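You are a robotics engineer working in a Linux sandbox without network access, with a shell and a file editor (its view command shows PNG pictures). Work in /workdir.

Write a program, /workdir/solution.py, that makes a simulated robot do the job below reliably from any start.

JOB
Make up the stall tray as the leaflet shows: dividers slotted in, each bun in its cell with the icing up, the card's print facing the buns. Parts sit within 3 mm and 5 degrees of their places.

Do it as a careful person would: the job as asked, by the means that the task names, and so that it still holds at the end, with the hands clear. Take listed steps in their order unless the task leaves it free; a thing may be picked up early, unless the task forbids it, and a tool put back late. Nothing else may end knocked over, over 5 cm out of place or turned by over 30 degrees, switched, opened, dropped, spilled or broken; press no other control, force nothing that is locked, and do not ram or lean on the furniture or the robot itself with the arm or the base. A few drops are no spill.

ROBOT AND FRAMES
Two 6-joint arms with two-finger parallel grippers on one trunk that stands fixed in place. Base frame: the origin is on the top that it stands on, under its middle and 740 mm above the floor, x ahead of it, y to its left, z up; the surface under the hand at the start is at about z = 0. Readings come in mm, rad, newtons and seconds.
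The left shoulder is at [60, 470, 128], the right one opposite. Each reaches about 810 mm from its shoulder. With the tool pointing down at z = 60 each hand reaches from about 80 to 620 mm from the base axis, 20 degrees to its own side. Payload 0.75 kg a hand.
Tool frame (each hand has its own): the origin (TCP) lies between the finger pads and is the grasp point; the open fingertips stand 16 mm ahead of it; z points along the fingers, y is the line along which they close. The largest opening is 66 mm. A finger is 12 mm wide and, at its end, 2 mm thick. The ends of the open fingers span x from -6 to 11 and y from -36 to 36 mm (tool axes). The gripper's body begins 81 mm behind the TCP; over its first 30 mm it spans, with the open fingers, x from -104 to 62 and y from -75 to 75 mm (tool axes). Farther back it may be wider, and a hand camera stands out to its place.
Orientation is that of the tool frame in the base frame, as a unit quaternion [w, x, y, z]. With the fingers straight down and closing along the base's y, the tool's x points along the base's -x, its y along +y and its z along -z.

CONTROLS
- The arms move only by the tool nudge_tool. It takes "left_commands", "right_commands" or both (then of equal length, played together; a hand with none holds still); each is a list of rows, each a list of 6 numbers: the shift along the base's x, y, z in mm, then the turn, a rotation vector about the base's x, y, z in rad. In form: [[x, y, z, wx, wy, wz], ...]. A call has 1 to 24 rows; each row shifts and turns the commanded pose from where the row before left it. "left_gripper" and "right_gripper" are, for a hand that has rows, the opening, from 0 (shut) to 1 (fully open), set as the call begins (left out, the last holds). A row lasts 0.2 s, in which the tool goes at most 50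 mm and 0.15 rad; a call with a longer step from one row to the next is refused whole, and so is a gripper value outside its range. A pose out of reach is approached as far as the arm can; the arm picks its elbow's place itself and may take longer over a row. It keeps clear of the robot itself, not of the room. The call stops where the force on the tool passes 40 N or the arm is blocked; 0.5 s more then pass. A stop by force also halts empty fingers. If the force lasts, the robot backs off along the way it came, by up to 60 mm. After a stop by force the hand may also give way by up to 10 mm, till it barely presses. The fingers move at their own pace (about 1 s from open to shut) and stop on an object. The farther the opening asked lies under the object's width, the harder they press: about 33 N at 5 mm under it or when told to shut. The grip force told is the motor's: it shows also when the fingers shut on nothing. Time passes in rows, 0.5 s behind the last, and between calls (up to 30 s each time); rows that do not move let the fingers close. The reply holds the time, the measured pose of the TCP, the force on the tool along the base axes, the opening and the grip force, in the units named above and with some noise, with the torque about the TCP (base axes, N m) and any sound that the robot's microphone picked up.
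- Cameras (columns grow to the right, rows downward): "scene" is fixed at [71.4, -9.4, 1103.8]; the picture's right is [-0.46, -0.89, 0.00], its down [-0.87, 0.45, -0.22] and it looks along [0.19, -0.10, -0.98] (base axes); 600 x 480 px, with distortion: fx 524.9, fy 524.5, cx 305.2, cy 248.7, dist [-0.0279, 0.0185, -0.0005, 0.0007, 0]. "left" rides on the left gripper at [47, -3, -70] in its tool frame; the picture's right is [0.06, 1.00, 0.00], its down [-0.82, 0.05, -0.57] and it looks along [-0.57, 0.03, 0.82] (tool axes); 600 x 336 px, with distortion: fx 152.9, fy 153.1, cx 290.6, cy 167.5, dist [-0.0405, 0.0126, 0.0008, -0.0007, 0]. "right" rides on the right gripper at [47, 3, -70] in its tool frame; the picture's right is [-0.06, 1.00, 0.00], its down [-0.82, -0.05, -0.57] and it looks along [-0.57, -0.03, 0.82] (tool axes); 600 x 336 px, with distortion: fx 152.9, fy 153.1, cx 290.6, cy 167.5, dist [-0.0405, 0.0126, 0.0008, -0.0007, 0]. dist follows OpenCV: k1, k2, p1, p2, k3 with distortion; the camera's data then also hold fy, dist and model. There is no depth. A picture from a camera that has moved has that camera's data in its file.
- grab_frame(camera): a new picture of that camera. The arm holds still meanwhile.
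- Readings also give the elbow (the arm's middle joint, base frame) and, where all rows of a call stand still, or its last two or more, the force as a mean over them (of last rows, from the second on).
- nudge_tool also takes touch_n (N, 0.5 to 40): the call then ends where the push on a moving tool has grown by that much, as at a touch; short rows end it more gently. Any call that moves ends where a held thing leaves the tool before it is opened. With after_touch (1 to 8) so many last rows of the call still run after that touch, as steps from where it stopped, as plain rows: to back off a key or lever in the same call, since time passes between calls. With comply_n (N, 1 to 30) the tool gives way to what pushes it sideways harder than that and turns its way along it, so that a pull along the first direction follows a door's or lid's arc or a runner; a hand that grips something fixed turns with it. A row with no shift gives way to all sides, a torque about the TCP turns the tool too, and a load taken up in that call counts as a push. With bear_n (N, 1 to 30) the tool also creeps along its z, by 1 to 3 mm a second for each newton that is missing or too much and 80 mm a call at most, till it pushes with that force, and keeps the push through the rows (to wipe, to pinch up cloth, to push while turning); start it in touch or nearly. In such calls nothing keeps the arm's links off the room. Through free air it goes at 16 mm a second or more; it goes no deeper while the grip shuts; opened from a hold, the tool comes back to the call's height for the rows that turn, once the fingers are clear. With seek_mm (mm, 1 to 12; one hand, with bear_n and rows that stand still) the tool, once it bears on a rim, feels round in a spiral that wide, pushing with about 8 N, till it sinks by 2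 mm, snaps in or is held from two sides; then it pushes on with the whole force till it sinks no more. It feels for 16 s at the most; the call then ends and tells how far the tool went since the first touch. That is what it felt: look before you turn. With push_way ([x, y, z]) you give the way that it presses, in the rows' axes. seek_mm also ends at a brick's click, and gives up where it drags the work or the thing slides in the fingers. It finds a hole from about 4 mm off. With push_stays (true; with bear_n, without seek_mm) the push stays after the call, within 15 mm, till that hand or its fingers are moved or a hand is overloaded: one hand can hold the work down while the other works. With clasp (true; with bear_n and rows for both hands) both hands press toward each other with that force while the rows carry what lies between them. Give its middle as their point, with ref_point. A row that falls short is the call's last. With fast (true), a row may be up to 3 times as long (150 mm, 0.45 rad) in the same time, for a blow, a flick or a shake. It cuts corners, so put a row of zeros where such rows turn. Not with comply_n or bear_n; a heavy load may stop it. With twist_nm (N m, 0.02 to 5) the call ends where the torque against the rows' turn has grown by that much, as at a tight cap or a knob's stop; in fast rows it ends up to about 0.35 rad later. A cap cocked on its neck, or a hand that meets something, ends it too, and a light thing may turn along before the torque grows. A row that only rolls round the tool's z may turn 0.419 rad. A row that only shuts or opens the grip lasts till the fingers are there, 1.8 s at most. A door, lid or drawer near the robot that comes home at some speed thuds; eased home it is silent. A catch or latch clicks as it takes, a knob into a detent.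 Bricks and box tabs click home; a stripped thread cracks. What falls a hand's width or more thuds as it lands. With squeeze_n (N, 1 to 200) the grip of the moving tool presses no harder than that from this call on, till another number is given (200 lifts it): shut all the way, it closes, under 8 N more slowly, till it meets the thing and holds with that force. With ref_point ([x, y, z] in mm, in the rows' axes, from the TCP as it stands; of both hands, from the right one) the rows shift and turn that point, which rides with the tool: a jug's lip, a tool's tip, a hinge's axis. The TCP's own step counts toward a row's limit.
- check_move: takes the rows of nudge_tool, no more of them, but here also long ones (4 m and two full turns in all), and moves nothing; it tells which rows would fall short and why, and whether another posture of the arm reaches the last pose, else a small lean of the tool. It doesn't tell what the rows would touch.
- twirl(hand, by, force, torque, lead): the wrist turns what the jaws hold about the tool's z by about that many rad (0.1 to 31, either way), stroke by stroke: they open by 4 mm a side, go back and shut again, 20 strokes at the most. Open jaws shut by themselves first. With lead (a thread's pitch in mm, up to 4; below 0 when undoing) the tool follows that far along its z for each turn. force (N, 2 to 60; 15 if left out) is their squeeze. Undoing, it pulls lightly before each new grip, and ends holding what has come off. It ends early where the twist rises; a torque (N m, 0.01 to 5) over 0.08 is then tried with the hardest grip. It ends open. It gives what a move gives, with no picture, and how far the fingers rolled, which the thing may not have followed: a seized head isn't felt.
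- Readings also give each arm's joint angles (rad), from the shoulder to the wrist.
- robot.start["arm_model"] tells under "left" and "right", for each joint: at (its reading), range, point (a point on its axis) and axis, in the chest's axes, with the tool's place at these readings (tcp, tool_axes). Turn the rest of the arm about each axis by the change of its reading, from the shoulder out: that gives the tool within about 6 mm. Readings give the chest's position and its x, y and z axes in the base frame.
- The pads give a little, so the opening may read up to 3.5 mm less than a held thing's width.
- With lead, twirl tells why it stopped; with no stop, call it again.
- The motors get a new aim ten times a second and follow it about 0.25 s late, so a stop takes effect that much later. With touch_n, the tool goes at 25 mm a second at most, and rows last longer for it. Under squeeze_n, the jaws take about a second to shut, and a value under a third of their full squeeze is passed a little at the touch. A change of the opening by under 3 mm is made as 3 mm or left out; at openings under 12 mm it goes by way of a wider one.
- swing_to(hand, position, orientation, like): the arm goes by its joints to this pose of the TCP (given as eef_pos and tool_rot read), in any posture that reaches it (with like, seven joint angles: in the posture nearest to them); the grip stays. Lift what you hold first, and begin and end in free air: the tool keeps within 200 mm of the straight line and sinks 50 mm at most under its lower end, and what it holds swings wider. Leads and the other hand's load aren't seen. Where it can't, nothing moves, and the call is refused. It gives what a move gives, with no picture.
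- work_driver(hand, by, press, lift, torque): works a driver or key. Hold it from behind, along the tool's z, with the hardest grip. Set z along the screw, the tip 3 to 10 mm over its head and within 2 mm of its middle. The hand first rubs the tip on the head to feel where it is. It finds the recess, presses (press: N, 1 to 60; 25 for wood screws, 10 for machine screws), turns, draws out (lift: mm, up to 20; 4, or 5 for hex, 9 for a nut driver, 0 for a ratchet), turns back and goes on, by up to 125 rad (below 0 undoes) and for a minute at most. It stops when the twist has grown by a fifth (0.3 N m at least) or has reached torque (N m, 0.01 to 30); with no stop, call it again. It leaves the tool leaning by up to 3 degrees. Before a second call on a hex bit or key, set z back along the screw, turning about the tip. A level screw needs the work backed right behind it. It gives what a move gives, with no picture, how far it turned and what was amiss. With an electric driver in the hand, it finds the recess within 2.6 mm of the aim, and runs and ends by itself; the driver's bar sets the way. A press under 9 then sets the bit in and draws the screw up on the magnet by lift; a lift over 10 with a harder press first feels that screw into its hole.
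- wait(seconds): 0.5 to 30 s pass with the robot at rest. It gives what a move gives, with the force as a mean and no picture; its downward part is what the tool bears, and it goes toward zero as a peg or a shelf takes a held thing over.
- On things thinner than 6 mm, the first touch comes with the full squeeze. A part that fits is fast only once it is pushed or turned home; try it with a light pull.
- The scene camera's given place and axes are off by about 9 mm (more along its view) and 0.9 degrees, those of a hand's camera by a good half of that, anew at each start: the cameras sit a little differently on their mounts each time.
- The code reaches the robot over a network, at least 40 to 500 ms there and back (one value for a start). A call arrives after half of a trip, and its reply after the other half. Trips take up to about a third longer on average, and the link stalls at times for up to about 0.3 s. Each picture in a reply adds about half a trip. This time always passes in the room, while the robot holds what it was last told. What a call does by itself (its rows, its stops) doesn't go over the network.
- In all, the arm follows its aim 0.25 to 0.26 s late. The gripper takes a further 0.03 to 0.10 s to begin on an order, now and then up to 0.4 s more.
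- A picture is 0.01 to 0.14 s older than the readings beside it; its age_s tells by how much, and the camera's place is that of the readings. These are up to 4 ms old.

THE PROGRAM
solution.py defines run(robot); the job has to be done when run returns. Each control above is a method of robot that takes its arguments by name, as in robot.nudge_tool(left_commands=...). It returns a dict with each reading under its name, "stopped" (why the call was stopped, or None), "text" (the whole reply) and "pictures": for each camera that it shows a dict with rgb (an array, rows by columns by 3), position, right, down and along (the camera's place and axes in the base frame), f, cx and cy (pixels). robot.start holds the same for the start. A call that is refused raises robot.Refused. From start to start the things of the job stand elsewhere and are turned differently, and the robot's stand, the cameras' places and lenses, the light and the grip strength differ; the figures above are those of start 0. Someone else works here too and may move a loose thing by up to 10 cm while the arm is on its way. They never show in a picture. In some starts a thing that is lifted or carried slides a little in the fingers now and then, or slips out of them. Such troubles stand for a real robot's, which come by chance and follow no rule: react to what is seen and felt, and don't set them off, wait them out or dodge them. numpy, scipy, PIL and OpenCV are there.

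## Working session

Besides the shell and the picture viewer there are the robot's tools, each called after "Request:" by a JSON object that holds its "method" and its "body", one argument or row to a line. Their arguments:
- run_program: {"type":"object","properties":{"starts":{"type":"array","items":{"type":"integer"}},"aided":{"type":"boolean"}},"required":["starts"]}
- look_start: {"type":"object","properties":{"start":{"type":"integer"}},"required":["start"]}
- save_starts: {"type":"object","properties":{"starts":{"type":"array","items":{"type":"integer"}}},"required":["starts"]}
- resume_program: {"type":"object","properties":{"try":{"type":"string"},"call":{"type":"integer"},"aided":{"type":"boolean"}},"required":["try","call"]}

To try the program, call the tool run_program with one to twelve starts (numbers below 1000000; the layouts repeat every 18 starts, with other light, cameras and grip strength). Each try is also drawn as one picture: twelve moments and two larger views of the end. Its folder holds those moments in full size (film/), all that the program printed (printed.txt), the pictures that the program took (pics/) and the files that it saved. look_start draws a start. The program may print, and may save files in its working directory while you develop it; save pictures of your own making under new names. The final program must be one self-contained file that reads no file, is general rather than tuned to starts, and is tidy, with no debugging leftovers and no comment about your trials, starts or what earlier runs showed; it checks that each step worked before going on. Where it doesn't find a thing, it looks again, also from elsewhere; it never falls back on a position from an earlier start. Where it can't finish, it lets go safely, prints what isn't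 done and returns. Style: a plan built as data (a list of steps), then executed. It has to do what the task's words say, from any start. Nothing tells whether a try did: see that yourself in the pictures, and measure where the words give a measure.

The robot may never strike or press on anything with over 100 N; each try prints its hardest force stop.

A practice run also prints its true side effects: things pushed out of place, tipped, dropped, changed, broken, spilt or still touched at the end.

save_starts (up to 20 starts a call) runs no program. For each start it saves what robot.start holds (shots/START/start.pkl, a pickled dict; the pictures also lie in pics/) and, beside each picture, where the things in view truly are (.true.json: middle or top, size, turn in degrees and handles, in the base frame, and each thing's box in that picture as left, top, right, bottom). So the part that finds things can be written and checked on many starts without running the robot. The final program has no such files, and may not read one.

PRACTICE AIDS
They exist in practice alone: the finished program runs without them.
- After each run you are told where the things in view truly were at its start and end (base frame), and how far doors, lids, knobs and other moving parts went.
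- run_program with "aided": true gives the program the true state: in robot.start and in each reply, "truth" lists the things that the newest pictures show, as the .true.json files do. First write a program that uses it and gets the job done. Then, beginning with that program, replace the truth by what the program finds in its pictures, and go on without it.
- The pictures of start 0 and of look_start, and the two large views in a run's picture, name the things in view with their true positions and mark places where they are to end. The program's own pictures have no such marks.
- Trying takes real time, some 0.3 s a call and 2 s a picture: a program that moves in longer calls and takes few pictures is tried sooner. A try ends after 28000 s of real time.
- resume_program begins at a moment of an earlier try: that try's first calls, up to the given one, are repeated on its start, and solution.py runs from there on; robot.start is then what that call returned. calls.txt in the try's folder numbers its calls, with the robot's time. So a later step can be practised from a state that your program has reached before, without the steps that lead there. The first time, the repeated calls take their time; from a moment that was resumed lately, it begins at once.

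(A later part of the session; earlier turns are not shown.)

```bash
cd /workdir && ls && wc -l src/*.py && cat build.sh && cat dev_diag.py && ls -d runs/* 2>/dev/null | tail -5
```

```text
__pycache__
build.sh
buns1.pkl
buns2.pkl
buns3.pkl
bunset.py
c1.pkl
c2.pkl
calls.py
dev_diag.py
dev_drop.py
dev_ins.py
dev_survey.py
devlog.py
e1.py
e2.py
ed.py
exp.py
fing0.pkl
fing1.pkl
fing2.pkl
fing3.pkl
fit005.pkl
inhand.pkl
inhand2.pkl
kin.py
lib.py
mont.py
moves.py
names.py
o1.txt
o2.txt
pics
pl2.pkl
pl3.pkl
pl4.pkl
pl5.pkl
pl6.pkl
plateset.py
rep.py
runs
shots
show.py
slips.py
solution.py
src
src_012
src_013
src_014
src_015
src_017
start0
strip.py
surv.pkl
t1.py
t10.py
t11.py
t12.py
t13.py
t14.py
t15.py
t16.py
t17.py
t18.py
t19.py
t2.py
t20.py
t21.py
t22.py
t23.py
t24.py
t25.py
t26.py
t27.py
t28.py
t29.py
t3.py
t30.py
t31.py
t32.py
t33.py
t34.py
t35.py
t36.py
t37.py
t38.py
t39.py
t4.py
t40.py
t41.py
t42.py
t43.py
t44.py
t45.py
t46.py
t47.py
t48.py
t49.py
t5.py
t50.py
t51.py
t52.py
t53.py
t54.py
t55.py
t6.py
t60.py
t61.py
t62.py
t63.py
t64.py
t65.py
t66.py
t67.py
t68.py
t69.py
t7.py
t70.py
t71.py
t72.py
t73.py
t74.py
t75.py
t8.py
t9.py
v
vis0.py
   110 src/a_geom.py
   280 src/b_shapes.py
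   306 src/c_vision.py
   205 src/d_arm.py
   251 src/e_bench.py
   196 src/f_motion.py
   465 src/g_plates.py
   198 src/h_buns.py
   134 src/i_job.py
  2145 total
#!/bin/bash
# ./build.sh            -> final solution.py
# ./build.sh dev FILE.. -> solution.py with dev logging and FILEs appended
cd /workdir
cat src/*.py > solution.py
if [ "$1" = dev ]; then shift; cat "$@" devlog.py >> solution.py; fi
python3 -m py_compile solution.py && wc -l solution.py


# ======== dev diagnostics (truth is only printed, never used)
def _things():
    t=getattr(REC,'truth',None)
    if isinstance(t,dict): t=t.get('things',t)
    return t or []
def _true_tray():
    for t in _things():
        if 'tray' in t['name']: return flat(*t['centre'][:2],0,t['yaw']*DEG)@flat(0,-8)
def _true_rel(name,near):
    Tt=_true_tray()
    c=[(apply(inv(Tt),t['centre']),t) for t in _things() if name in t['name'] and 'stand' not in t['name']] if Tt is not None else []
    return min(c,key=lambda c:np.linalg.norm(c[0]-near)) if c else (None,None)
def _mid(part): return part.shape.bounds.mean(0)
def _wrap(cls,name,after):
    f=getattr(cls,name)
    def g(self,*a,**k):
        r=f(self,*a,**k); after(self,r,*a,**k); return r
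    setattr(cls,name,g)
def _seen(self,tray,view,name):
    for part in self.on(view.camera) if name=='tray' else ():
        T=inv(tray)@self.where(part); p=apply(T,_mid(part)); q,t=_true_rel(part.name,p)
        print('     %d seen %s'%(REC.n,p),'tilt %.1f'%np.degrees(np.arccos(min(T[2,2],1))),'' if q is None else 'true-seen %s tilt %s'%((q-p).round(1),t.get('tilt')),getattr(part,'_d',np.zeros(0)).round(1))
_wrap(Bench,'see',_seen)
_sw=PlateSetter.sway
def _sway(s,arm,part,goal,stage,size,lead):
    a=s.stance(part,goal); _sw(s,arm,part,goal,stage,size,lead); print('    ',REC.n,'stage',STAGES.index(stage),a.round(1),'->',s.stance(part,goal).round(1))
PlateSetter.sway=_sway
_wrap(PlateFinder,'track',lambda s,r,view,part,doubt:setattr(part,'_d',untwist(inv(part.gripped_at)@part.at)[[0,2,4]]*[1,1,57]))
_wrap(Strip,'slide',lambda s,r,pad,g:print('    ',REC.n,'slide',r[0]*[1,1,57]) if len(g)>1 else 0)
_wrap(PlateFinder,'gauge',lambda s,r,v,p:print('    ',REC.n,'gauge %.1f'%r))
_wrap(Mover,'settle',lambda s,r,arm,T,p,slack:print('    ',REC.n,'settle',(apply(s.frame(arm.side),p)-apply(T,p)).round(1)) if slack[0]<1 else 0)
import sys as _sys, pickle as _pk
_SNAP=open('snaps.pkl','wb')
def _snap(s,v,camera):
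    _pk.dump((REC.n,dict(x=s.belief.x,P=s.belief.P,found=s.found,leaflets=s.leaflets,arms={k:(a.q,a.opening,a.mount) for k,a in s.arms.items()},
        parts=[(p.name,p.on,p.at,p.gripped_at) for p in s.parts],more=[(p.home,p.slid) for p in s.parts],charted=np.packbits(s.charted),cam=camera,caller=_sys._getframe(2).f_code.co_name,truth=_things())),_SNAP); _SNAP.flush()
_wrap(Bench,'look',_snap)
def _spot(s,T,view,part,near,doubt):
    if T is None: print('    ',REC.n,'spot',part.name,None); return
    if part.on in s.arms:
        if doubt[2]>1: print('    ',REC.n,'bun slid',gap(T,near)[:3])
        return
    print('    ',REC.n,'spot',part.name,part.on,gap(T,near)[:3])
_wrap(BunHandler,'spot_bun',_spot)
_wrap(PlateFinder,'spot_plate',lambda s,r,view,part,near,doubt:print('    ',REC.n,'spot',part.name,part.on,'%.2f'%r[0],untwist(inv(near)@r[1])*[1,1,1,57,57,57]))
_ft=follow_traces
def follow_traces(traces,shape,near,reach,dice):
    T,sh=_ft(traces,shape,near,reach,dice); m=apply(T,shape.bounds.mean(0))
    print('    ',REC.n,'traced',m,'yaw %.0f pitch %.0f tilt %.0f'%(yaw_of(T)/DEG,np.degrees(np.arcsin(T[2,0])),np.degrees(np.arccos(T[2,2]))),np.round(sh,2),
      [(t['centre'],t['yaw'],t['tilt']) for t in _things() if 'divider' in t['name'] and 'stand' not in t['name'] and np.linalg.norm(t['centre']-m)<30]); return T,sh
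def _chk(s,r,arm,part,place):
    q,t=_true_rel(part.name,place[:3,3]); print('    ',REC.n,'check',gap(part.at,place)[:3],'true',None if q is None else q-place[:3,3])
_wrap(BunHandler,'set_in_cell',_chk)
_wrap(BunHandler,'check_bun',lambda s,r,part,place:(print('    recheck',r),_chk(s,r,0,part,place)))
_wrap(BunHandler,'take_bun',lambda s,r,arm,part,G,T:print('    ',REC.n,'took',arm.side,'open',arm.opening,'at',part.at[:3,3],'F',REC.last[arm.side+'_gripper_force']))
_wrap(PlateHandler,'take_plate',lambda s,r,arm,part,G:print('    ',REC.n,'took',arm.side,'open',arm.opening,'slip',untwist(G@part.at)*[1,1,1,57,57,57]))
_wrap(Worker,'choose',lambda s,r,n:print('== step',n+1,r.name,r.on,'t',REC.t,'call',REC.n))
_wrap(Worker,'take_stock',lambda s,r,part:print('  ==',REC.n,'stock',part.name,part.on,s.where(part)[:3,3]))
_wrap(Mover,'get_bearings',lambda s,r:print('  lost after survey',[p.name for p in s.on('lost')],'leaflets',len(s.leaflets),'card yaw',round(yaw_of(s.parts[1].at),1)))
def _judge(s,r):
    if not _things(): return
    REC.grab_frame(camera='scene'); o=[]; ok=True
    for _,name,place in PLAN:
        m=apply(place,(LONG if 'long' in name else SHORT if 'short' in name else CARD).bounds.mean(0)) if 'bun' not in name else place[:3,3]
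        q,t=_true_rel(name,m)
        if q is None: o.append(name[:2]+'?'); continue
        e=np.linalg.norm(q-m); ok&=e<3 and t.get('tilt',0)<5; o.append('%s%.1f'%(name[:2],e)+('/%s'%t['tilt'] if t.get('tilt') else ''))
    print('JUDGE',ok,*o)
_wrap(Worker,'finish',_judge)
import builtins as _b
_LOG=open('diag.txt','w')
def print(*a,**k):
    _b.print(*a,**k,file=_LOG,flush=True)
    if not str(a[0]).startswith(('  ','==')): _b.print(*a,**k)
_P=print
def print(*a,**k):
    if str(a[0]).startswith(('step','stopped')): a=(*a,'@',REC.n)
    _P(*a,**k)
def _desc(G): return '%s%+d/%+d'%('+' if G[0,0]<0 else '-',apply(G,TIP)[0],round(np.degrees(np.arcsin(G[2,0]))*-1))
_wrap(PlateSetter,'plan_plate',lambda s,r,part,seats:print('    ',REC.n,'plan',r[0].side,_desc(r[1]),r[5] and _desc(r[5][0]),r[2].side,_desc(r[3])))
_wrap(PlateHandler,'regrip',lambda s,r,arm,part,G:print('    ',REC.n,'regrip',arm.side,'at',s.where(part)[:2,3],'open',arm.opening,'slip',untwist(G@part.at)*[1,1,1,57,57,57]))
_wrap(PlateHandler,'stand_up',lambda s,r,arm,part,T:print('    ',REC.n,'stood',gap(part.at,T)*[1,1,1,57,57,57],'tip z',apply(s.frame(arm.side),TIP)[2]))
runs/017_start21
runs/018_start24
runs/018_start26
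runs/018_start27
runs/018_start28
```

```bash
cd /workdir && cat src/a_geom.py src/b_shapes.py
```

```text
import copy
import itertools

import cv2
import numpy as np
from scipy import ndimage, spatial
from scipy.sparse import csgraph
from scipy.spatial.transform import Rotation

# ---------------------------------------------------------------- geometry (mm, rad)

EX, EY, EZ = np.eye(3)
DEG = np.pi / 180


def rot(w):
    return cv2.Rodrigues(np.asarray(w, float))[0]


def rotvec(R):
    s = np.array([R[2, 1] - R[1, 2], R[0, 2] - R[2, 0], R[1, 0] - R[0, 1]]) / 2
    c, n = (np.trace(R) - 1) / 2, np.linalg.norm(s)
    if c < -0.99:
        return cv2.Rodrigues(np.ascontiguousarray(R))[0].ravel()
    return s * (np.arctan2(n, c) / n if n > 1e-12 else 1.0)


def pose(p=(0, 0, 0), R=np.eye(3)):
    T = np.eye(4)
    T[:3, :3], T[:3, 3] = R, p
    return T


def flat(x, y, z=0.0, yaw=0.0):
    return pose((x, y, z), rot(EZ * yaw))


def twist(v):
    return pose(v[:3], rot(v[3:]))


def untwist(T):
    return np.r_[T[:3, 3], rotvec(T[:3, :3])]


def inv(T):
    return pose(-T[:3, :3].T @ T[:3, 3], T[:3, :3].T)


def apply(T, P):
    return np.asarray(P, float) @ T[:3, :3].T + T[:3, 3]


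def gap(A, B):
    """Shift and turn, in the outer frame's axes, that take pose B to pose A."""
    return np.r_[A[:3, 3] - B[:3, 3], rotvec(A[:3, :3] @ B[:3, :3].T)]


def moved(T, v):
    """Pose T shifted by v[:3] and turned about its own origin by v[3:], in the outer frame's axes."""
    return pose(T[:3, 3] + v[:3], rot(v[3:]) @ T[:3, :3] if len(v) > 3 else T[:3, :3])


def raised(T, height):
    return moved(T, height * EZ)


def yaw_of(T):
    return np.arctan2(T[1, 0], T[0, 0])


def unit(v):
    return v / np.maximum(np.linalg.norm(v, axis=-1, keepdims=True), 1e-9)


def quat_to_rot(q):
    q = unit(np.asarray(q, float))
    return rot(unit(q[1:]) * 2 * np.arctan2(np.linalg.norm(q[1:]), q[0]))


def adjoint(T):
    """Carries a small shift and turn from the frame that T places to the outer frame."""
    R = T[:3, :3]
    return np.block([[R, np.cross(T[:3, 3], R.T).T], [np.zeros((3, 3)), R]])


def spread(*sigmas):
    return np.diag(np.square(sigmas))


def first(option):
    return option[0]


def box_distance(P, lo, hi):
    """Signed distance of points from axis-parallel boxes."""
    d = np.maximum(lo - P, P - hi)
    return np.linalg.norm(np.maximum(d, 0), axis=-1) + np.minimum(d.max(-1), 0)


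def box_points(box, pitch):
    """Points on the faces of a box (x0, x1, y0, y1, z0, z1)."""
    box = np.reshape(box, (3, 2))
    ticks = [np.linspace(a, b, int(np.ceil((b - a) / pitch)) + 1) for a, b in box]
    P = np.stack(np.meshgrid(*ticks), -1).reshape(-1, 3)
    return P[((P == box[:, 0]) | (P == box[:, 1])).any(1)]


class Trouble(Exception):
    """A step did not work."""


# ---------------------------------------------------------------- shapes

TABLE_COLOUR, CRUST = np.array([[120.0, 125.0, 118.0], [130.0, 80.0, 15.0]])


def ramp(value, low, high):
    return np.clip((value - low) / (high - low), 0, 1)


def likeness(shade, colour, slack):
    """How well (0 to 1) log colours over the table's match a colour in brightness, red over green, green over blue."""
    off = (shade - np.log((colour + 4) / (TABLE_COLOUR + 4))) @ [[1 / 3, 1, 0], [1 / 3, -1, 1], [1 / 3, 0, -1]]
    return ramp(np.abs(off / slack).max(-1), 1.2, 0.8)


def cast_rays(bodies, origin, ways):
    """How far each ray runs till it meets one of the placed bodies, and the colour there."""
    nearest, colour = np.full(len(ways), np.inf), np.tile(TABLE_COLOUR, (len(ways), 1))
    for body, T in bodies:
        t, c = body.cast(apply(inv(T), origin), ways @ T[:3, :3])
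        nearer = t < nearest
        nearest[nearer], colour[nearer] = t[nearer], c[nearer]
    return nearest, colour


class Shape:
    """A body with edges: points on them, their directions, and the edge that each point is on."""

    SPACING, ASIDE, HIDES_ITSELF = 3, 1, True

    def set_edges(self, edges):
        length = np.linalg.norm(edges[:, 1] - edges[:, 0], axis=1)
        count = np.maximum(np.round(length), 2).astype(int)
        self.edges, self.edge_of = edges, np.repeat(np.arange(len(count)), count)
        share = np.concatenate([(np.arange(n) + 0.5) / n for n in count])
        a, b = edges[self.edge_of, 0], edges[self.edge_of, 1]
        self.points, self.ways = a + share[:, None] * (b - a), unit(b - a)
        self.to_end = np.minimum(share, 1 - share) * length[self.edge_of]

    def outline(self, view, T, others):
        """Visible edge points, the normals in the picture, the step in log colour across them, edge numbers.

        others are the placed bodies round about; with None for them, a step of any kind will do."""
        P = apply(T, self.points)
        uv = view.project(P)
        run = (view.project(P + 0.1 * self.ways @ T[:3, :3].T) - uv) * 10
        scale = np.linalg.norm(run, axis=1)
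        seen = view.shows(P) & (self.to_end * scale > 1.2)
        seen &= np.diff(np.floor(np.cumsum(scale * seen) / self.SPACING), prepend=-1) > 0
        i, bodies, eye = np.flatnonzero(seen), [(self, T), *(others or ())], np.zeros(3)
        i = i[cast_rays(bodies if self.HIDES_ITSELF else bodies[1:], eye, P[i])[0] > 1 - 0.05 / P[i, 2]]
        normal = unit(run[i]) @ [[0, 1], [-1, 0]]
        aside = np.c_[normal / view.focal, np.zeros(len(i))] * self.ASIDE
        before, behind = (cast_rays(bodies, eye, P[i] / P[i, 2:] + s * aside)[1] for s in (-1, 1))
        return self.points[i], normal, np.log(behind / before) * (others is not None), self.edge_of[i]

    def judge(self, profile, wanted):
        """The size of each step along colour profiles across the outline, and how like an edge it is (0 to 1)."""
        rise, level = profile[:, 5:-1] - profile[:, 1:-5], (profile[:, 5:-1] + profile[:, 1:-5]) / 2 + 12
        known = np.abs(wanted).max(1) > 0.05
        way = unit(np.where(known[:, None], wanted, 1.0))[:, None]
        size, relative = (rise * way).sum(-1), (rise / level * way).sum(-1)
        size[~known], relative[~known] = np.abs(size[~known]), 0.7 * np.abs(relative[~known])
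        return size, ramp(relative, 0.08, 0.48)


class Solid(Shape):
    """Blocks less cuts, each (x0, x1, y0, y1, z0, z1); colours of the faces toward -x, +x, -y, +y, -z, +z.

    The arms keep a berth from it besides their own."""

    def __init__(self, blocks, cuts, colours, berth=0.0):
        self.colours, self.berth = np.array(colours, float), berth
        blocks, cuts = np.reshape(blocks, (-1, 3, 2)), np.reshape(cuts, (-1, 3, 2))
        ticks = [np.unique(np.round(np.r_[blocks[:, k].ravel(), cuts[:, k].ravel()], 6)) for k in range(3)]
        mids = np.stack(np.meshgrid(*[(t[1:] + t[:-1]) / 2 for t in ticks], indexing="ij"), -1)[..., None, :]

        def inside(boxes):
            return ((mids > boxes[:, :, 0]) & (mids < boxes[:, :, 1])).all(-1).any(-1)

        full = inside(blocks) & ~inside(cuts)
        self.boxes = self._merge(full.copy(), ticks)
        self.bounds = np.array([self.boxes[:, 0].min(0), self.boxes[:, 1].max(0)])
        self.set_edges(self._edges(full, ticks))

    @staticmethod
    def _merge(left, ticks):
        boxes = []
        while left.any():
            lo = np.argwhere(left)[0]
            hi = lo + 1
            for k, grow in enumerate(np.eye(3, dtype=int)):
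                while hi[k] < left.shape[k] and left[tuple(map(slice, lo, hi + grow))].all():
                    hi[k] += 1
            left[tuple(map(slice, lo, hi))] = False
            boxes.append([[ticks[k][i[k]] for k in range(3)] for i in (lo, hi)])
        return np.array(boxes)

    @staticmethod
    def _edges(full, ticks):
        edges = []
        for k in range(3):
            a, b = (k + 1) % 3, (k + 2) % 3
            f = np.pad(full, 1).transpose(a, b, k).astype(int)
            code = f[:-1, :-1] + 2 * f[1:, :-1] + 4 * f[:-1, 1:] + 8 * f[1:, 1:]
            code[~np.isin(code, (1, 2, 4, 8, 7, 11, 13, 14))] = 0
            for i, j in np.argwhere(code.any(-1)):
                breaks = np.flatnonzero(np.diff(code[i, j]))
                for s, e in zip(breaks[:-1], breaks[1:]):
                    if code[i, j, e]:
                        ends = np.zeros((2, 3))
                        ends[:, a], ends[:, b], ends[:, k] = ticks[a][i], ticks[b][j], (ticks[k][s], ticks[k][e])
                        edges.append(ends)
        return np.array(edges)

    def cast(self, origin, ways):
        ways = np.where(np.abs(ways) < 1e-9, 1e-9, ways)
        t = (self.boxes[None] - origin) / ways[:, None, None, :]
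        near, far = np.minimum(t[:, :, 0], t[:, :, 1]), np.maximum(t[:, :, 0], t[:, :, 1]).min(-1)
        enter = near.max(-1)
        enter[(enter > far) | (enter < 0)] = np.inf
        rays, box = np.arange(len(ways)), enter.argmin(1)
        axis = near[rays, box].argmax(-1)
        return enter[rays, box], self.colours[2 * axis + (ways[rays, axis] < 0)]

    def distance(self, P):
        return box_distance(P[:, None], self.boxes[:, 0], self.boxes[:, 1]).min(1) - self.berth


class Plate(Solid):
    """A divider or the card. Its faces may be in the light or in the shade, so a step in hue alone also counts."""

    def judge(self, profile, wanted):
        hue = wanted - wanted.mean(1, keepdims=True)
        hue = np.where(np.linalg.norm(hue, axis=1, keepdims=True) > 0.3, hue, wanted)
        return np.maximum(super().judge(profile, wanted), super().judge(profile, hue))

    def lit(self, up):
        """A divider as it looks when the light from above comes from that direction."""
        plate, (shaded, bright) = copy.copy(self), self.colours[[0, 5]]
        plate.colours = shaded + np.outer(np.maximum(np.outer(up, [-1, 1]), 0), bright - shaded)
        return plate

    def surface(self):
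        """Points on the faces and long edges, and the outward normals there, each as long as its area."""
        (_, half, height), x = self.bounds[1], np.arange(self.bounds[0, 0] + 2, self.bounds[1, 0], 4)
        section = [(s * half, z * height, s * height / 5, 0) for s in (1, -1) for z in np.arange(0.1, 1, 0.2)]
        section += [(s * half / 2, z * height, 0, (2 * z - 1) * half) for s in (1, -1) for z in (0, 1)]
        rows = np.array([(along, y, z, 0, 4 * dy, 4 * dz) for along in x for y, z, dy, dz in section])
        return np.hsplit(rows[self.distance(rows[:, :3]) < 0.1], 2)


class Group(Shape):
    """Placed solids that move as one, with riders whose own edges are left out."""

    def __init__(self, parts, riders=()):
        self.parts = [*parts, *riders]
        self.set_edges(np.vstack([apply(T, solid.edges) for solid, T in parts]))

    def cast(self, origin, ways):
        return cast_rays(self.parts, origin, ways)


class Dome(Shape):
    """A bun, with its origin at its middle and the icing toward z; slack is how far the icing's tint may be off."""

    SPACING, ASIDE, HIDES_ITSELF = 2, 2, False
    RADIUS, HALF_HEIGHT, WAIST, POWERS = 27.8, 19.0, -4.0, (3.0, 2.6)

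    def __init__(self, icing, light, stretch=(1, 1, 1)):
        self.icing, self.slack = np.array(icing, float), (light, 0.19, 0.27)
        self.bounds = np.outer([-1, 1], [self.RADIUS, self.RADIUS, self.HALF_HEIGHT])
        self.skin = self._skin(72, 41) * stretch
        self.faces = np.unique(spatial.ConvexHull(self._skin(20, 11) * stretch).equations.round(4), axis=0)

    def squeezed(self, opening):
        """The bun as it bulges between fingers that close along its y."""
        across = min((opening + 1) / (2 * self.RADIUS), 1)
        return Dome(self.icing, self.slack[0], across ** np.array([-0.15, 1, -0.1]))

    def _skin(self, around, up):
        turn, rise = np.meshgrid(np.arange(around) * 2 * np.pi / around, np.linspace(-1.4, 1.4, up))
        power = np.where(rise < 0, *self.POWERS)
        scale = (np.cos(rise) ** power + np.abs(np.sin(rise)) ** power) ** (-1 / power)
        r, z = self.RADIUS * np.cos(rise) * scale, np.sin(rise) * scale
        z = self.WAIST + z * (self.HALF_HEIGHT - np.sign(z) * self.WAIST)
        return np.stack([r * np.cos(turn), r * np.sin(turn), z], -1).reshape(-1, 3)

    def outline(self, view, T, others):
        P = apply(T, self.skin)
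        rim = cv2.convexHull((P[:, :2] / np.maximum(P[:, 2:], 1)).astype(np.float32), returnPoints=False).ravel()
        self.points = self.skin[rim]
        run = (np.roll(self.points, -1, axis=0) - np.roll(self.points, 1, axis=0)) / 2
        self.ways, self.to_end, self.edge_of = run, np.full(len(rim), 99), np.arange(len(rim)) * 6 // len(rim)
        return super().outline(view, T, others)

    def judge(self, profile, wanted):
        """The outline may be icing or crust anywhere, on an unknown ground any sharp step, but has no crust outside."""
        if wanted.any():
            judge = super().judge
            size, strength = np.maximum(judge(profile, wanted), judge(profile, wanted + np.log(CRUST / self.icing)))
        else:
            rise, level = profile[:, 5:-1] - profile[:, 1:-5], (profile[:, 5:-1] + profile[:, 1:-5]) / 2 + 20
            broad = ndimage.uniform_filter1d(rise, 11, axis=1)
            size, sharp, broad = np.linalg.norm([rise, rise / level, broad / level], axis=-1)
            strength = ramp(sharp - 0.8 * broad, 0.04, 0.2)
        red, _, blue = profile[:, :-6].transpose(2, 0, 1)
        return size, strength * ramp((red - blue) / (red + blue + 8), 0.7, 0.55)

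    def iced(self, view, T):
        """Whether the top of the bun has the tint of its icing rather than that of crust."""
        top = view.colours(view.project(apply(T, self.skin[self.skin[:, 2] > 16]))[None])[0]
        seen, icing, crust = np.diff(np.log(np.array([np.median(top, axis=0), self.icing, CRUST]) + 4))
        return np.linalg.norm(seen - icing) < np.linalg.norm(seen - crust)

    def cast(self, origin, ways):
        rate, height = ways @ self.faces[:, :3].T, self.faces[:, :3] @ origin + self.faces[:, 3]
        t = -height / np.where(np.abs(rate) < 1e-9, 1e-9, rate)
        enter, leave = np.where(rate < 0, t, -1e9).max(1), np.where(rate < 0, 1e9, t).min(1)
        return np.where((enter > 0) & (enter < leave), enter, np.inf), np.tile(self.icing, (len(ways), 1))

    def distance(self, P):
        return (P @ self.faces[:, :3].T + self.faces[:, 3]).max(1)


class Fingers(Shape):
    """The gripper's fingers at an opening, in the tool frame, as its own camera sees them."""

    LINES = np.array([[[7.4, -0.2, 16.0], [0.5, -0.2, 16.0]], [[-4.1, 0.3, 10.8], [-27.4, 6.9, -50.9]],
                      [[16.4, 20.7, -28.5], [8.9, 3.2, 10.1]], [[6.4, 4.7, -29.0], [9.1, 6.2, -42.8]],
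                      [[12.3, 6.5, -46.0], [17.9, 7.1, -52.2]], [[15.9, 7.5, -55.0], [4.3, 7.5, -55.0]]])
    HULLS = ([[8, 0, 16], [-2, 0, 16], [8, 2, 16], [-2, 2, 16], [17, 5.5, -39], [19, 26, -40], [-30, 7.5, -57]],
             [[x, y, z] for x, z in ((17, -38), (26, -47), (27.5, -53), (23, -59), (-25, -62)) for y in (7.5, 29)],
             [[x, y, z] for x, z in ((19, -58), (20, -80), (-22, -58), (-24, -80)) for y in (8, 30)])

    def __init__(self, opening):
        half = EY * opening / 2
        self.hulls = [(np.array(hull) + half) * [1, s, 1] for hull in self.HULLS for s in (1, -1)]
        self.set_edges(np.vstack([self.LINES + half, ((self.LINES + half) * [1, -1, 1])[:, ::-1]]))

    def outline(self, view, T, others):
        P = apply(T, self.points)
        i = np.flatnonzero(view.shows(P))
        run = view.project(P[i] + 0.1 * self.ways[i] @ T[:3, :3].T) - view.project(P[i])
        return self.points[i], unit(run) @ [[0, 1], [-1, 0]], np.ones((len(i), 3)), self.edge_of[i]


# ---------------------------------------------------------------- the kit
# Tray frame: origin on the table under the middle of the cells, y toward the wall with the card's slot.
# A plate (divider or card) has its origin at the middle of its lower edge, x along it and z up.

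DARK_WOOD = [(65, 40, 24)] * 5 + [(125, 85, 62)]
LIGHT_WOOD = [(105, 75, 35)] * 5 + [(200, 165, 105)]
PRINT, PAPER = (150, 125, 40), (200, 195, 180)
PITCH, FLOOR, RIM = 72.0, 6.0, 28.0

TRAY = Solid([(-153.5, 153.5, -81.3, 97.5, 0, RIM)],
             [(-141.6, 141.6, -69.6, 69.6, FLOOR, RIM), (-146.6, 146.6, -3.2, 3.2, FLOOR, RIM),
              (-41.4, 41.4, 81.35, 85.6, FLOOR, RIM)]
             + [(k * PITCH - 3.2, k * PITCH + 3.2, -74.6, 74.6, FLOOR, RIM) for k in (-1, 0, 1)], DARK_WOOD)
STAND = Solid([(-150, 150, -78, 78, 0, 6), (-120, -110, -78, 78, 0, 14), (-30, -20, -78, 78, 0, 14),
               (105, 115, 42, 78, 0, 14), (60, 70, -38, -2, 0, 24), (110, 120, -38, -2, 0, 24)], [], DARK_WOOD)
LONG = Plate([(-146, 146, -2.5, 2.5, 0, 22)],
             [(k * PITCH - 3.1, k * PITCH + 3.1, -3, 3, 11, 22) for k in (-1, 0, 1)], LIGHT_WOOD)
SHORT = Plate([(-74, 74, -2.5, 2.5, 0, 22)], [(-3.1, 3.1, -3, 3, 0, 11)], LIGHT_WOOD)
CARD = Plate([(-40, 40, -1.5, 1.5, 0, 70)], [], [PAPER, PAPER, PRINT, (150, 148, 135), PAPER, (235, 232, 220)], 4)
BUNS = {"strawberry bun": Dome((222, 133, 156), 0.5), "vanilla bun": Dome((222, 217, 199), 0.3),
        "pandan bun": Dome((125, 168, 71), 0.6), "chocolate bun": Dome((65, 46, 39), 0.55)}
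LEAFLET = Solid([(0, 1, -210, 210, 0, 297)], [], [(215, 212, 195)] * 6)
LEAFLET_LEAN = pose(8 * EZ, rot(EY * 30 * DEG))
BACK, FRONT = 1, -1


def cell(column, row):
    return flat((column - 1.5) * PITCH, row * PITCH / 2, FLOOR + Dome.HALF_HEIGHT)


CELLS = np.array([cell(column, row)[:3, 3] for column in range(4) for row in (BACK, FRONT)])
```

```bash
cd /workdir && cat src/c_vision.py
```

```text
# ---------------------------------------------------------------- fitting shapes to pictures

WIDE = ((14, 6), (8, 3), (4, 1.5), (2.5, 0.7), (2, 0.45))
NEAR = ((6, 2.5), (3, 1.2), (2, 0.6), (2, 0.45))


class View:
    """A picture with its lens, the camera's pose as told, and a mask of what the robot does not hide."""

    def __init__(self, camera, picture):
        self.camera, self.image = camera, picture["rgb"].astype(np.float32)
        self.focal = np.array([picture["f"], picture.get("fy", picture["f"])])
        self.centre = np.array([picture["cx"], picture["cy"]])
        self.dist = np.array(picture.get("dist", np.zeros(5)), float)
        U, _, V = np.linalg.svd(np.array([picture["right"], picture["down"], picture["along"]]).T)
        self.told = pose(picture["position"], U @ V)
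        self.free = np.ones(self.image.shape[:2], np.uint8)

    def project(self, P):
        z = np.maximum(P[..., 2], 1e-3)
        x, y = np.clip(P[..., 0] / z, -2.6, 2.6), np.clip(P[..., 1] / z, -2.6, 2.6)
        k1, k2, p1, p2, k3 = self.dist
        r2 = x * x + y * y
        g = 1 + r2 * (k1 + r2 * (k2 + r2 * k3))
        return np.stack([x * g + 2 * p1 * x * y + p2 * (r2 + 2 * x * x),
                         y * g + 2 * p2 * x * y + p1 * (r2 + 2 * y * y)], -1) * self.focal + self.centre

    def rays(self, uv):
        return np.c_[cv2.undistortPoints(((uv - self.centre) / self.focal)[:, None], np.eye(3), self.dist)[:, 0],
                     np.ones(len(uv))]

    def covers(self, P):
        """Whether points, in the camera's frame, lie in the picture."""
        uv = self.project(P)
        ahead = (P[..., 2] > 15) & (np.hypot(P[..., 0], P[..., 1]) < 1.9 * P[..., 2])
        return ahead & ((uv > 2.5) & (uv < np.array(self.free.shape[::-1]) - 3.5)).all(-1)

    def shows(self, P):
        """Whether such points lie in the part of the picture that the robot does not hide."""
        seen = self.covers(P)
        u, v = np.round(self.project(P[seen])).astype(int).T
        seen[seen] = self.free[v, u] > 0
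        return seen

    def hide(self, P, margin):
        """Masks out the convex hull of points in the camera's frame."""
        P = P[P[:, 2] > 3]
        if len(P) > 2:
            hull = cv2.convexHull(np.round(self.project(P)).astype(np.int32))
            cv2.fillConvexPoly(self.free, hull, 0)
            cv2.polylines(self.free, [hull], True, 0, 2 * margin + 1)

    def colours(self, uv):
        uv = uv.astype(np.float32)
        return cv2.remap(self.image, uv[..., 0], uv[..., 1], cv2.INTER_LINEAR, borderMode=cv2.BORDER_REPLICATE)

    def steps(self, shape, uv, normal, wanted, reach):
        """Offsets along the normals, and how strongly the shape's edge shows there (0 to 1)."""
        s = np.arange(-reach - 2, reach + 2.1, 0.5)
        line, along = uv[:, None] + s[:, None] * normal[:, None], (normal @ [[0, -1], [1, 0]])[:, None]
        size, strength = shape.judge(sum(self.colours(line + k * along) for k in (-1, 0, 1)) / 3, wanted)
        a, b, c = size[:, :-2], size[:, 1:-1], size[:, 2:]
        peak = (b > a) & (b >= c) & (b > 0)
        return s[4:-4] + 0.25 * (c - a) / np.maximum(2 * b - a - c, 1e-6) * peak, strength[:, 1:-1] * peak


class Fit:
    """The pose T of a shape in a camera's frame, drawn from a guess onto the edges in the picture.

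    doubt is the covariance of the guess and info what the picture tells, both in the shape's own frame;
    score (0 to 1) is how much of the outline was found."""

    def __init__(self, view, shape, guess, doubt, others=(), stages=WIDE, start=None):
        self.T = guess if start is None else start
        prior = np.linalg.inv(doubt)
        for reach, sigma in stages:
            self.points, normal, wanted, edge = shape.outline(view, self.T, others)
            self.count, self.score, self.info = len(edge), 0.0, np.zeros((6, 6))
            if self.count < 8:
                self.found = np.zeros(self.count)
                return
            origin = view.project(apply(self.T, self.points))
            offset, strength = view.steps(shape, origin, normal, wanted, reach)
            crowd = 1 + np.bincount(edge)[edge] / 15
            for _ in range(6):
                P = apply(self.T, self.points)
                uv = view.project(P)
                G = np.stack([((view.project(P + 0.01 * e) - uv) * normal).sum(1) for e in self.T[:3, :3].T], 1) * 100
                J = np.c_[G, np.cross(self.points, G)]
                miss = offset - ((uv - origin) * normal).sum(1)[:, None]
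                likely = strength * np.exp(-0.5 * (miss / sigma) ** 2)
                total = likely.sum(1)
                self.found = total / (total + 0.15)
                weighted = J.T * (self.found / sigma ** 2 / crowd)
                self.info = weighted @ J
                pull = weighted @ ((likely * miss).sum(1) / (total + 1e-9)) - prior @ untwist(inv(guess) @ self.T)
                self.T = self.T @ twist(np.linalg.solve(self.info + prior, pull))
            plain = np.clip(np.abs(wanted).max(1) / 0.4, 0.15, 1)
            self.score = float(self.found @ plain / plain.sum())


def best_fit(view, shape, guess, doubt, others=(), good=0.72):
    """A fit from the guess and, if that is not good, from starts all over its doubt till a fair one comes again."""
    loose = 4 * doubt + spread(3, 3, 3, 0.02, 0.02, 0.02)
    best, again = Fit(view, shape, guess, loose, others, NEAR), 0
    starts = np.random.default_rng(0).normal(size=(24, 6)) @ np.linalg.cholesky(doubt).T * 1.3
    for start in [np.zeros(6), *starts]:
        if best.score > good - 0.05 * again:
            break
        fit = Fit(view, shape, guess, loose, others, WIDE, guess @ twist(start))
        same = np.linalg.norm(gap(fit.T, best.T)[:3]) < 1.5
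        if fit.score > best.score and fit.count > 0.5 * best.count:
            best, again = fit, again * same
        again += same
    return best


class Strip:
    """A plate between the fingers, which their camera sees edge on: a thin ridge of one tint, with steps at corners.

    rim is the plane, in the plate's frame, under which its ends are hidden in their slots."""

    STEP = 0.1 * DEG
    RAYS = np.arange(-850, 850) * STEP
    SEARCH = (((15, 12, 50 * DEG), (41, 19, 147), 4.5), ((1.5, 2, 1.2 * DEG), (31, 21, 25), 1.7))

    def __init__(self, view, shape, T, rim):
        def sample(aside):
            return np.log(view.colours(view.project(apply(T, P + aside[..., None] * EY))).mean(0) + 12)

        self.eye, self.rim, half = inv(T)[:3, 3] * [1, 0, 1], rim, shape.bounds[1, 1]
        self.corners = np.array([a for a, b in shape.edges if abs(a[1] - b[1]) > 1]) * [1, 0, 1]
        self.open = shape.cast(self.eye, self.corners - self.eye)[0] > 0.995
        ways = np.c_[np.sin(self.RAYS), 0 * self.RAYS, -np.cos(self.RAYS)]
        depth = shape.cast(self.eye, ways)[0]
        hit = np.isfinite(depth)
        P = self.eye + ways * np.interp(self.RAYS, self.RAYS[hit], depth[hit])[:, None]
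        seen, beside = view.covers(apply(T, P)), half + np.outer([2, 3], apply(T, P)[:, 2] / view.focal[0])
        colour = sample(np.outer([-0.4, 0, 0.4], half))
        ridge = np.min([np.linalg.norm(colour - sample(way * beside), axis=1) for way in (1, -1)], axis=0)
        tint = colour @ [[-1, 1], [2, -1], [-1, 0]]
        unlike = np.linalg.norm(tint - np.median(tint[hit & seen], axis=0), axis=1)
        odds = np.clip(2 * np.log(20 * ridge + 0.4) - 55 * unlike + 0.5, -3, 3) * seen
        before, after = (np.roll(ndimage.uniform_filter1d(ramp(odds, -3, 3), 11), shift) for shift in (11, -11))
        sharp, broad = (ndimage.gaussian_filter1d(colour, sigma, axis=0, order=1) for sigma in (2, 10))
        size = np.linalg.norm(sharp, axis=1) - np.linalg.norm(broad, axis=1)
        steps = ramp(size, 0.008, 0.04) * (size == ndimage.maximum_filter1d(size, 7)) * seen
        self.marks = steps * [150 * after * (1.1 - before), 150 * before * (1.1 - after),
                              20 + 40 * np.minimum(before, after)]
        self.area, self.breaks = np.cumsum(odds) / 20, np.cumsum(12 * steps * ramp(size, 0.06, 0.16))

    def merit(self, moves, pad, blur):
        """The log odds of moves of the plate in its own plane: along x and z, and a turn about the pad."""
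        begins, ends, inner = np.log1p(blur * ndimage.gaussian_filter1d(self.marks, blur))
        x, _, z = (self.corners - pad).T[:, :, None]
        cos, sin = np.cos(moves[:, 2]), np.sin(moves[:, 2])
        x, z = cos * x + sin * z + moves[:, 0] + pad[0], cos * z - sin * x + moves[:, 1] + pad[2]
        sunk = np.clip(-self.rim[0] * x - self.rim[2] * z - self.rim[3], 0, RIM - FLOOR) * (self.corners[:, 2:] == 0)
        angle = np.arctan2(x + sunk * sin - self.eye[0], self.eye[2] - z - sunk * cos)
        ray = np.clip(np.round((angle - self.RAYS[0]) / self.STEP).astype(int), 0, len(self.RAYS) - 1)
        others, each = ray[self.open], np.arange(len(moves))
        merit = (inner[others] * (others > ray.min(0) + 8) * (others < ray.max(0) - 8)).sum(0)
        begins += ndimage.maximum_filter1d(self.breaks, 21) - self.area
        ends -= ndimage.minimum_filter1d(self.breaks, 21) - self.area
        for corner, odds in ((ray.argmin(0), begins), (ray.argmax(0), ends)):
            vague = ndimage.maximum_filter1d(odds, 25)
            merit += np.where(sunk[corner, each] > 2, vague[ray[corner, each]], odds[ray[corner, each]])
        return merit

    def slide(self, pad, guesses):
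        """The likeliest move of the plate and its log odds. Each guess is a move, its spread, and how rare it is."""
        best = np.array([0, -4.0, 0])
        for reach, counts, blur in self.SEARCH:
            ticks = map(np.linspace, np.negative(reach), reach, counts)
            moves = best + np.stack(np.meshgrid(*ticks), -1).reshape(-1, 3)
            prior = [-(((moves - middle) / sigma) ** 2).sum(1) / 2 - np.log(np.prod(sigma)) - rarity
                     for middle, sigma, rarity in guesses]
            odds = self.merit(moves, pad, blur) + np.max(prior, axis=0)
            best = moves[odds.argmax()]
        return best, odds.max()


class TopView:
    """A picture laid out on a level plane; shade is the log of its colours over the bare table's there."""

    STEP = 3.0
    XY = np.stack(np.meshgrid(np.arange(-60, 820, STEP), np.arange(-820, 900, STEP), indexing="ij"), -1)

    def __init__(self, view, eye, z):
        x, y = self.XY.transpose(2, 0, 1)
        P = apply(inv(eye), np.stack([x, y, np.full_like(x, z)], -1))
        self.seen, colour = view.shows(P), np.log(view.colours(view.project(P)) + 4)
        bench = self.seen & (x > 0) & (x < 480) & (np.abs(y) < 620) & (np.ptp(colour, axis=-1) < 0.3)
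        bench &= colour.min(-1) > 3.6
        x, y = np.clip(x, 0, 520) / 300 - 1, np.clip(y, -620, 620) / 500
        terms = np.stack([x ** 0, x, y, x * x, x * y, y * y], -1)
        A, b = np.vstack([terms[bench], np.eye(6)[:1]])[::-7], np.vstack([colour[bench], np.log(TABLE_COLOUR)])[::-7]
        left = b - np.median(b, axis=0)
        for scale in (0.3, 0.15, 0.1, 0.06):
            weighted = A.T / (1 + (left ** 2).sum(1) / (3 * scale ** 2)) ** 2
            table = np.linalg.solve(weighted @ A + np.diag([0, 3, 3, 6, 6, 6]), weighted @ b)
            left = b - A @ table
        self.shade, self.cast = colour - terms @ table, table[0]

    def peaks(self, marks, kernel, size, yaws, least, apart, most):
        """The poses at which a kernel, a function of x and y that reaches as far as size, meets the marks best."""
        n = int(size / self.STEP) + 1
        offsets = np.stack(np.meshgrid(*[np.arange(-n, n + 1) * self.STEP] * 2, indexing="ij"), -1)
        evidence, maps = np.where(self.seen, marks - 0.4, 0).astype(np.float32), []
        for yaw in yaws:
            weights = kernel(*(offsets @ rot(EZ * yaw)[:2, :2]).transpose(2, 0, 1)).astype(np.float32)
            best = np.maximum(0.6 * weights, -0.4 * weights).sum()
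            maps.append(cv2.filter2D(evidence, -1, weights / best, borderType=cv2.BORDER_CONSTANT))
        merit, turn, poses = np.max(maps, 0), np.argmax(maps, 0), []
        while len(poses) < most and merit.max() > least:
            i, j = np.unravel_index(merit.argmax(), merit.shape)
            poses.append(flat(*self.XY[i, j], 0, yaws[turn[i, j]]))
            cv2.circle(merit, (int(j), int(i)), int(apart / self.STEP), -1.0, -1)
        return poses

    def wood(self):
        r, g, b = self.shade.transpose(2, 0, 1)
        return ramp(r - g, 0.08, 0.23) * ramp(r - b, 0.12, 0.32) * (r < 0.7)

    def fixtures(self):
        """Poses of wooden rectangles of about the size of the tray and the stand."""
        def kernel(x, y):
            out = np.maximum(np.abs(x) - 152, np.abs(y) - 85)
            return np.select([out < -15, out < 0, out < 15], [0.5, 2.0, -2.0], 0)
        return self.peaks(self.wood(), kernel, 195, np.arange(0, 180, 3) * DEG, 0.15, 100, 3)

    def leaflets(self):
        """Poses of the feet of the white boards, with x pointing behind them."""
        def kernel(x, y):
            behind = np.select([np.abs(y) < 210, np.abs(y) < 240], [1.0, -1.0], 0) * ((x > 0) & (x < 45))
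            return behind - 2.0 * ((x > -20) & (x <= 0) & (np.abs(y) < 210))
        white = cv2.morphologyEx(ramp(self.shade[..., :2].min(-1), 0.08, 0.25), cv2.MORPH_CLOSE, np.ones((9, 9)))
        return self.peaks(white, kernel, 250, np.arange(-24, 25, 2) * DEG, 0.3, 380, 3)

    def buns(self, shape):
        """Poses of round patches of a bun's icing and crust."""
        def kernel(x, y):
            return np.select([np.hypot(x, y) < r for r in (21, 30, 39)], [1.0, 0.0, -0.35], 0)
        icing, crust = likeness(self.shade, shape.icing, shape.slack), likeness(self.shade, CRUST, (1.0, 0.25, 0.7))
        return self.peaks(icing + 0.5 * crust, kernel, 39, [0.0], 0.4, 45, 6)

    def bare(self):
        grey = (np.ptp(self.shade, axis=-1) < 0.14) & (self.shade.max(-1) < 0.22) & (self.shade.min(-1) > -0.6)
        return grey & self.seen


class Trace:
    """Where a picture shows light wood (1) or something else (-1), leaving out (0) what its mask hides.

    ground are the placed bodies that may stand in front of a divider."""

    def __init__(self, view, eye, ground):
        self.view, self.eye = view, eye
        shade = np.log(cv2.GaussianBlur(view.image, (0, 0), 0.7) + 4) - TopView(view, eye, 0).cast
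        red, yellow = -np.diff(shade).transpose(2, 0, 1)
        wood = ramp(yellow - 1.55 * red, -0.24, -0.12) * ramp(yellow, 0.1, 0.2) * (red > 0.08) * (yellow < 1.1)
        v, u = np.indices(wood.shape)[:, ::2, ::2]
        rays = view.rays(np.c_[u.ravel(), v.ravel()]) @ eye[:3, :3].T
        depth = np.minimum(cast_rays(ground, eye[:3, 3], rays)[0], eye[2, 3] / np.maximum(-rays[:, 2], 0.05))
        self.marks, self.depth = np.float32((2 * wood - 1) * view.free), np.float32(depth.reshape(u.shape))
        self.spots = (eye[:3, 3] + rays * depth[:, None])[self.marks[v, u].ravel() > 0.5]

    def match(self, poses, points, areas):
        """For each pose of a surface: its area as seen, weighted by the marks, and unweighted."""
        T = inv(self.eye) @ poses
        turns = T[:, :3, :3].transpose(0, 2, 1)
        P = points @ turns + T[:, None, :3, 3]
        uv, size = np.float32(self.view.project(P)), np.maximum(-((areas @ turns) * unit(P)).sum(-1), 0)
        shown = P[..., 2] < cv2.remap(self.depth, uv / 2, None, cv2.INTER_LINEAR) + 2
        return np.array([(size * shown * cv2.remap(self.marks, uv, None, cv2.INTER_LINEAR)).sum(1), size.sum(1)])


def follow_traces(traces, shape, near, reach, dice):
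    """The pose of a divider, in reach of the point near, that best explains the traces; and its share in each."""
    def best(poses, count, skip):
        merit = sum(trace.match(poses, points[::skip], areas[::skip])[0] for trace in traces) * skip / len(traces)
        sunk = np.maximum(-(poses[:, 2, :3] @ points.T).min(1) - poses[:, 2, 3], 0)
        return poses[np.argsort(sunk * shape.bounds[1, 0] - merit)[:count]]

    def scattered(count, *sigmas):
        moves, poses = dice.normal(size=(count, 6)) * sigmas, np.tile(np.eye(4), (count, 1, 1))
        poses[:, :3, 3], poses[:, :3, :3] = moves[:, :3], Rotation.from_rotvec(moves[:, 3:]).as_matrix()
        return poses

    def refined(T, sizes, skip):
        for size in sizes:
            steps = scattered(40, *size * np.array([10, 3, 3, 0.3, 0.05, 0.05]))
            T = best(T @ np.vstack([np.eye(4)[None], steps]), 1, skip)[0]
        return T

    middle, (points, areas) = shape.bounds.mean(0), shape.surface()
    points, spots = points - middle, np.vstack([near, *(trace.spots for trace in traces)])
    spots = dice.choice(spots[np.linalg.norm(spots - near, axis=1) < reach], 4000)
    seeds = np.array([flat(x, y, z + dice.uniform(3, 30), dice.uniform(0, np.pi)) for x, y, z in spots])
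    seeds = seeds @ scattered(len(seeds), 20, 0, 0, 0, 0.15, 0) @ scattered(len(seeds), 0, 0, 0, 1.2, 0, 0)
    T = best(np.array([refined(T, np.geomspace(1.5, 0.3, 20), 5) for T in best(seeds, 12, 9)]), 1, 1)[0]
    T = best(np.array([refined(T @ pose(R=rot(EX * turn)), np.geomspace(0.6, 0.08, 25), 1)
                       for turn in np.arange(4) * np.pi / 2]), 1, 1)
    return T[0] @ pose(-middle), [np.divide(*trace.match(T, points, areas))[0] for trace in traces]
```

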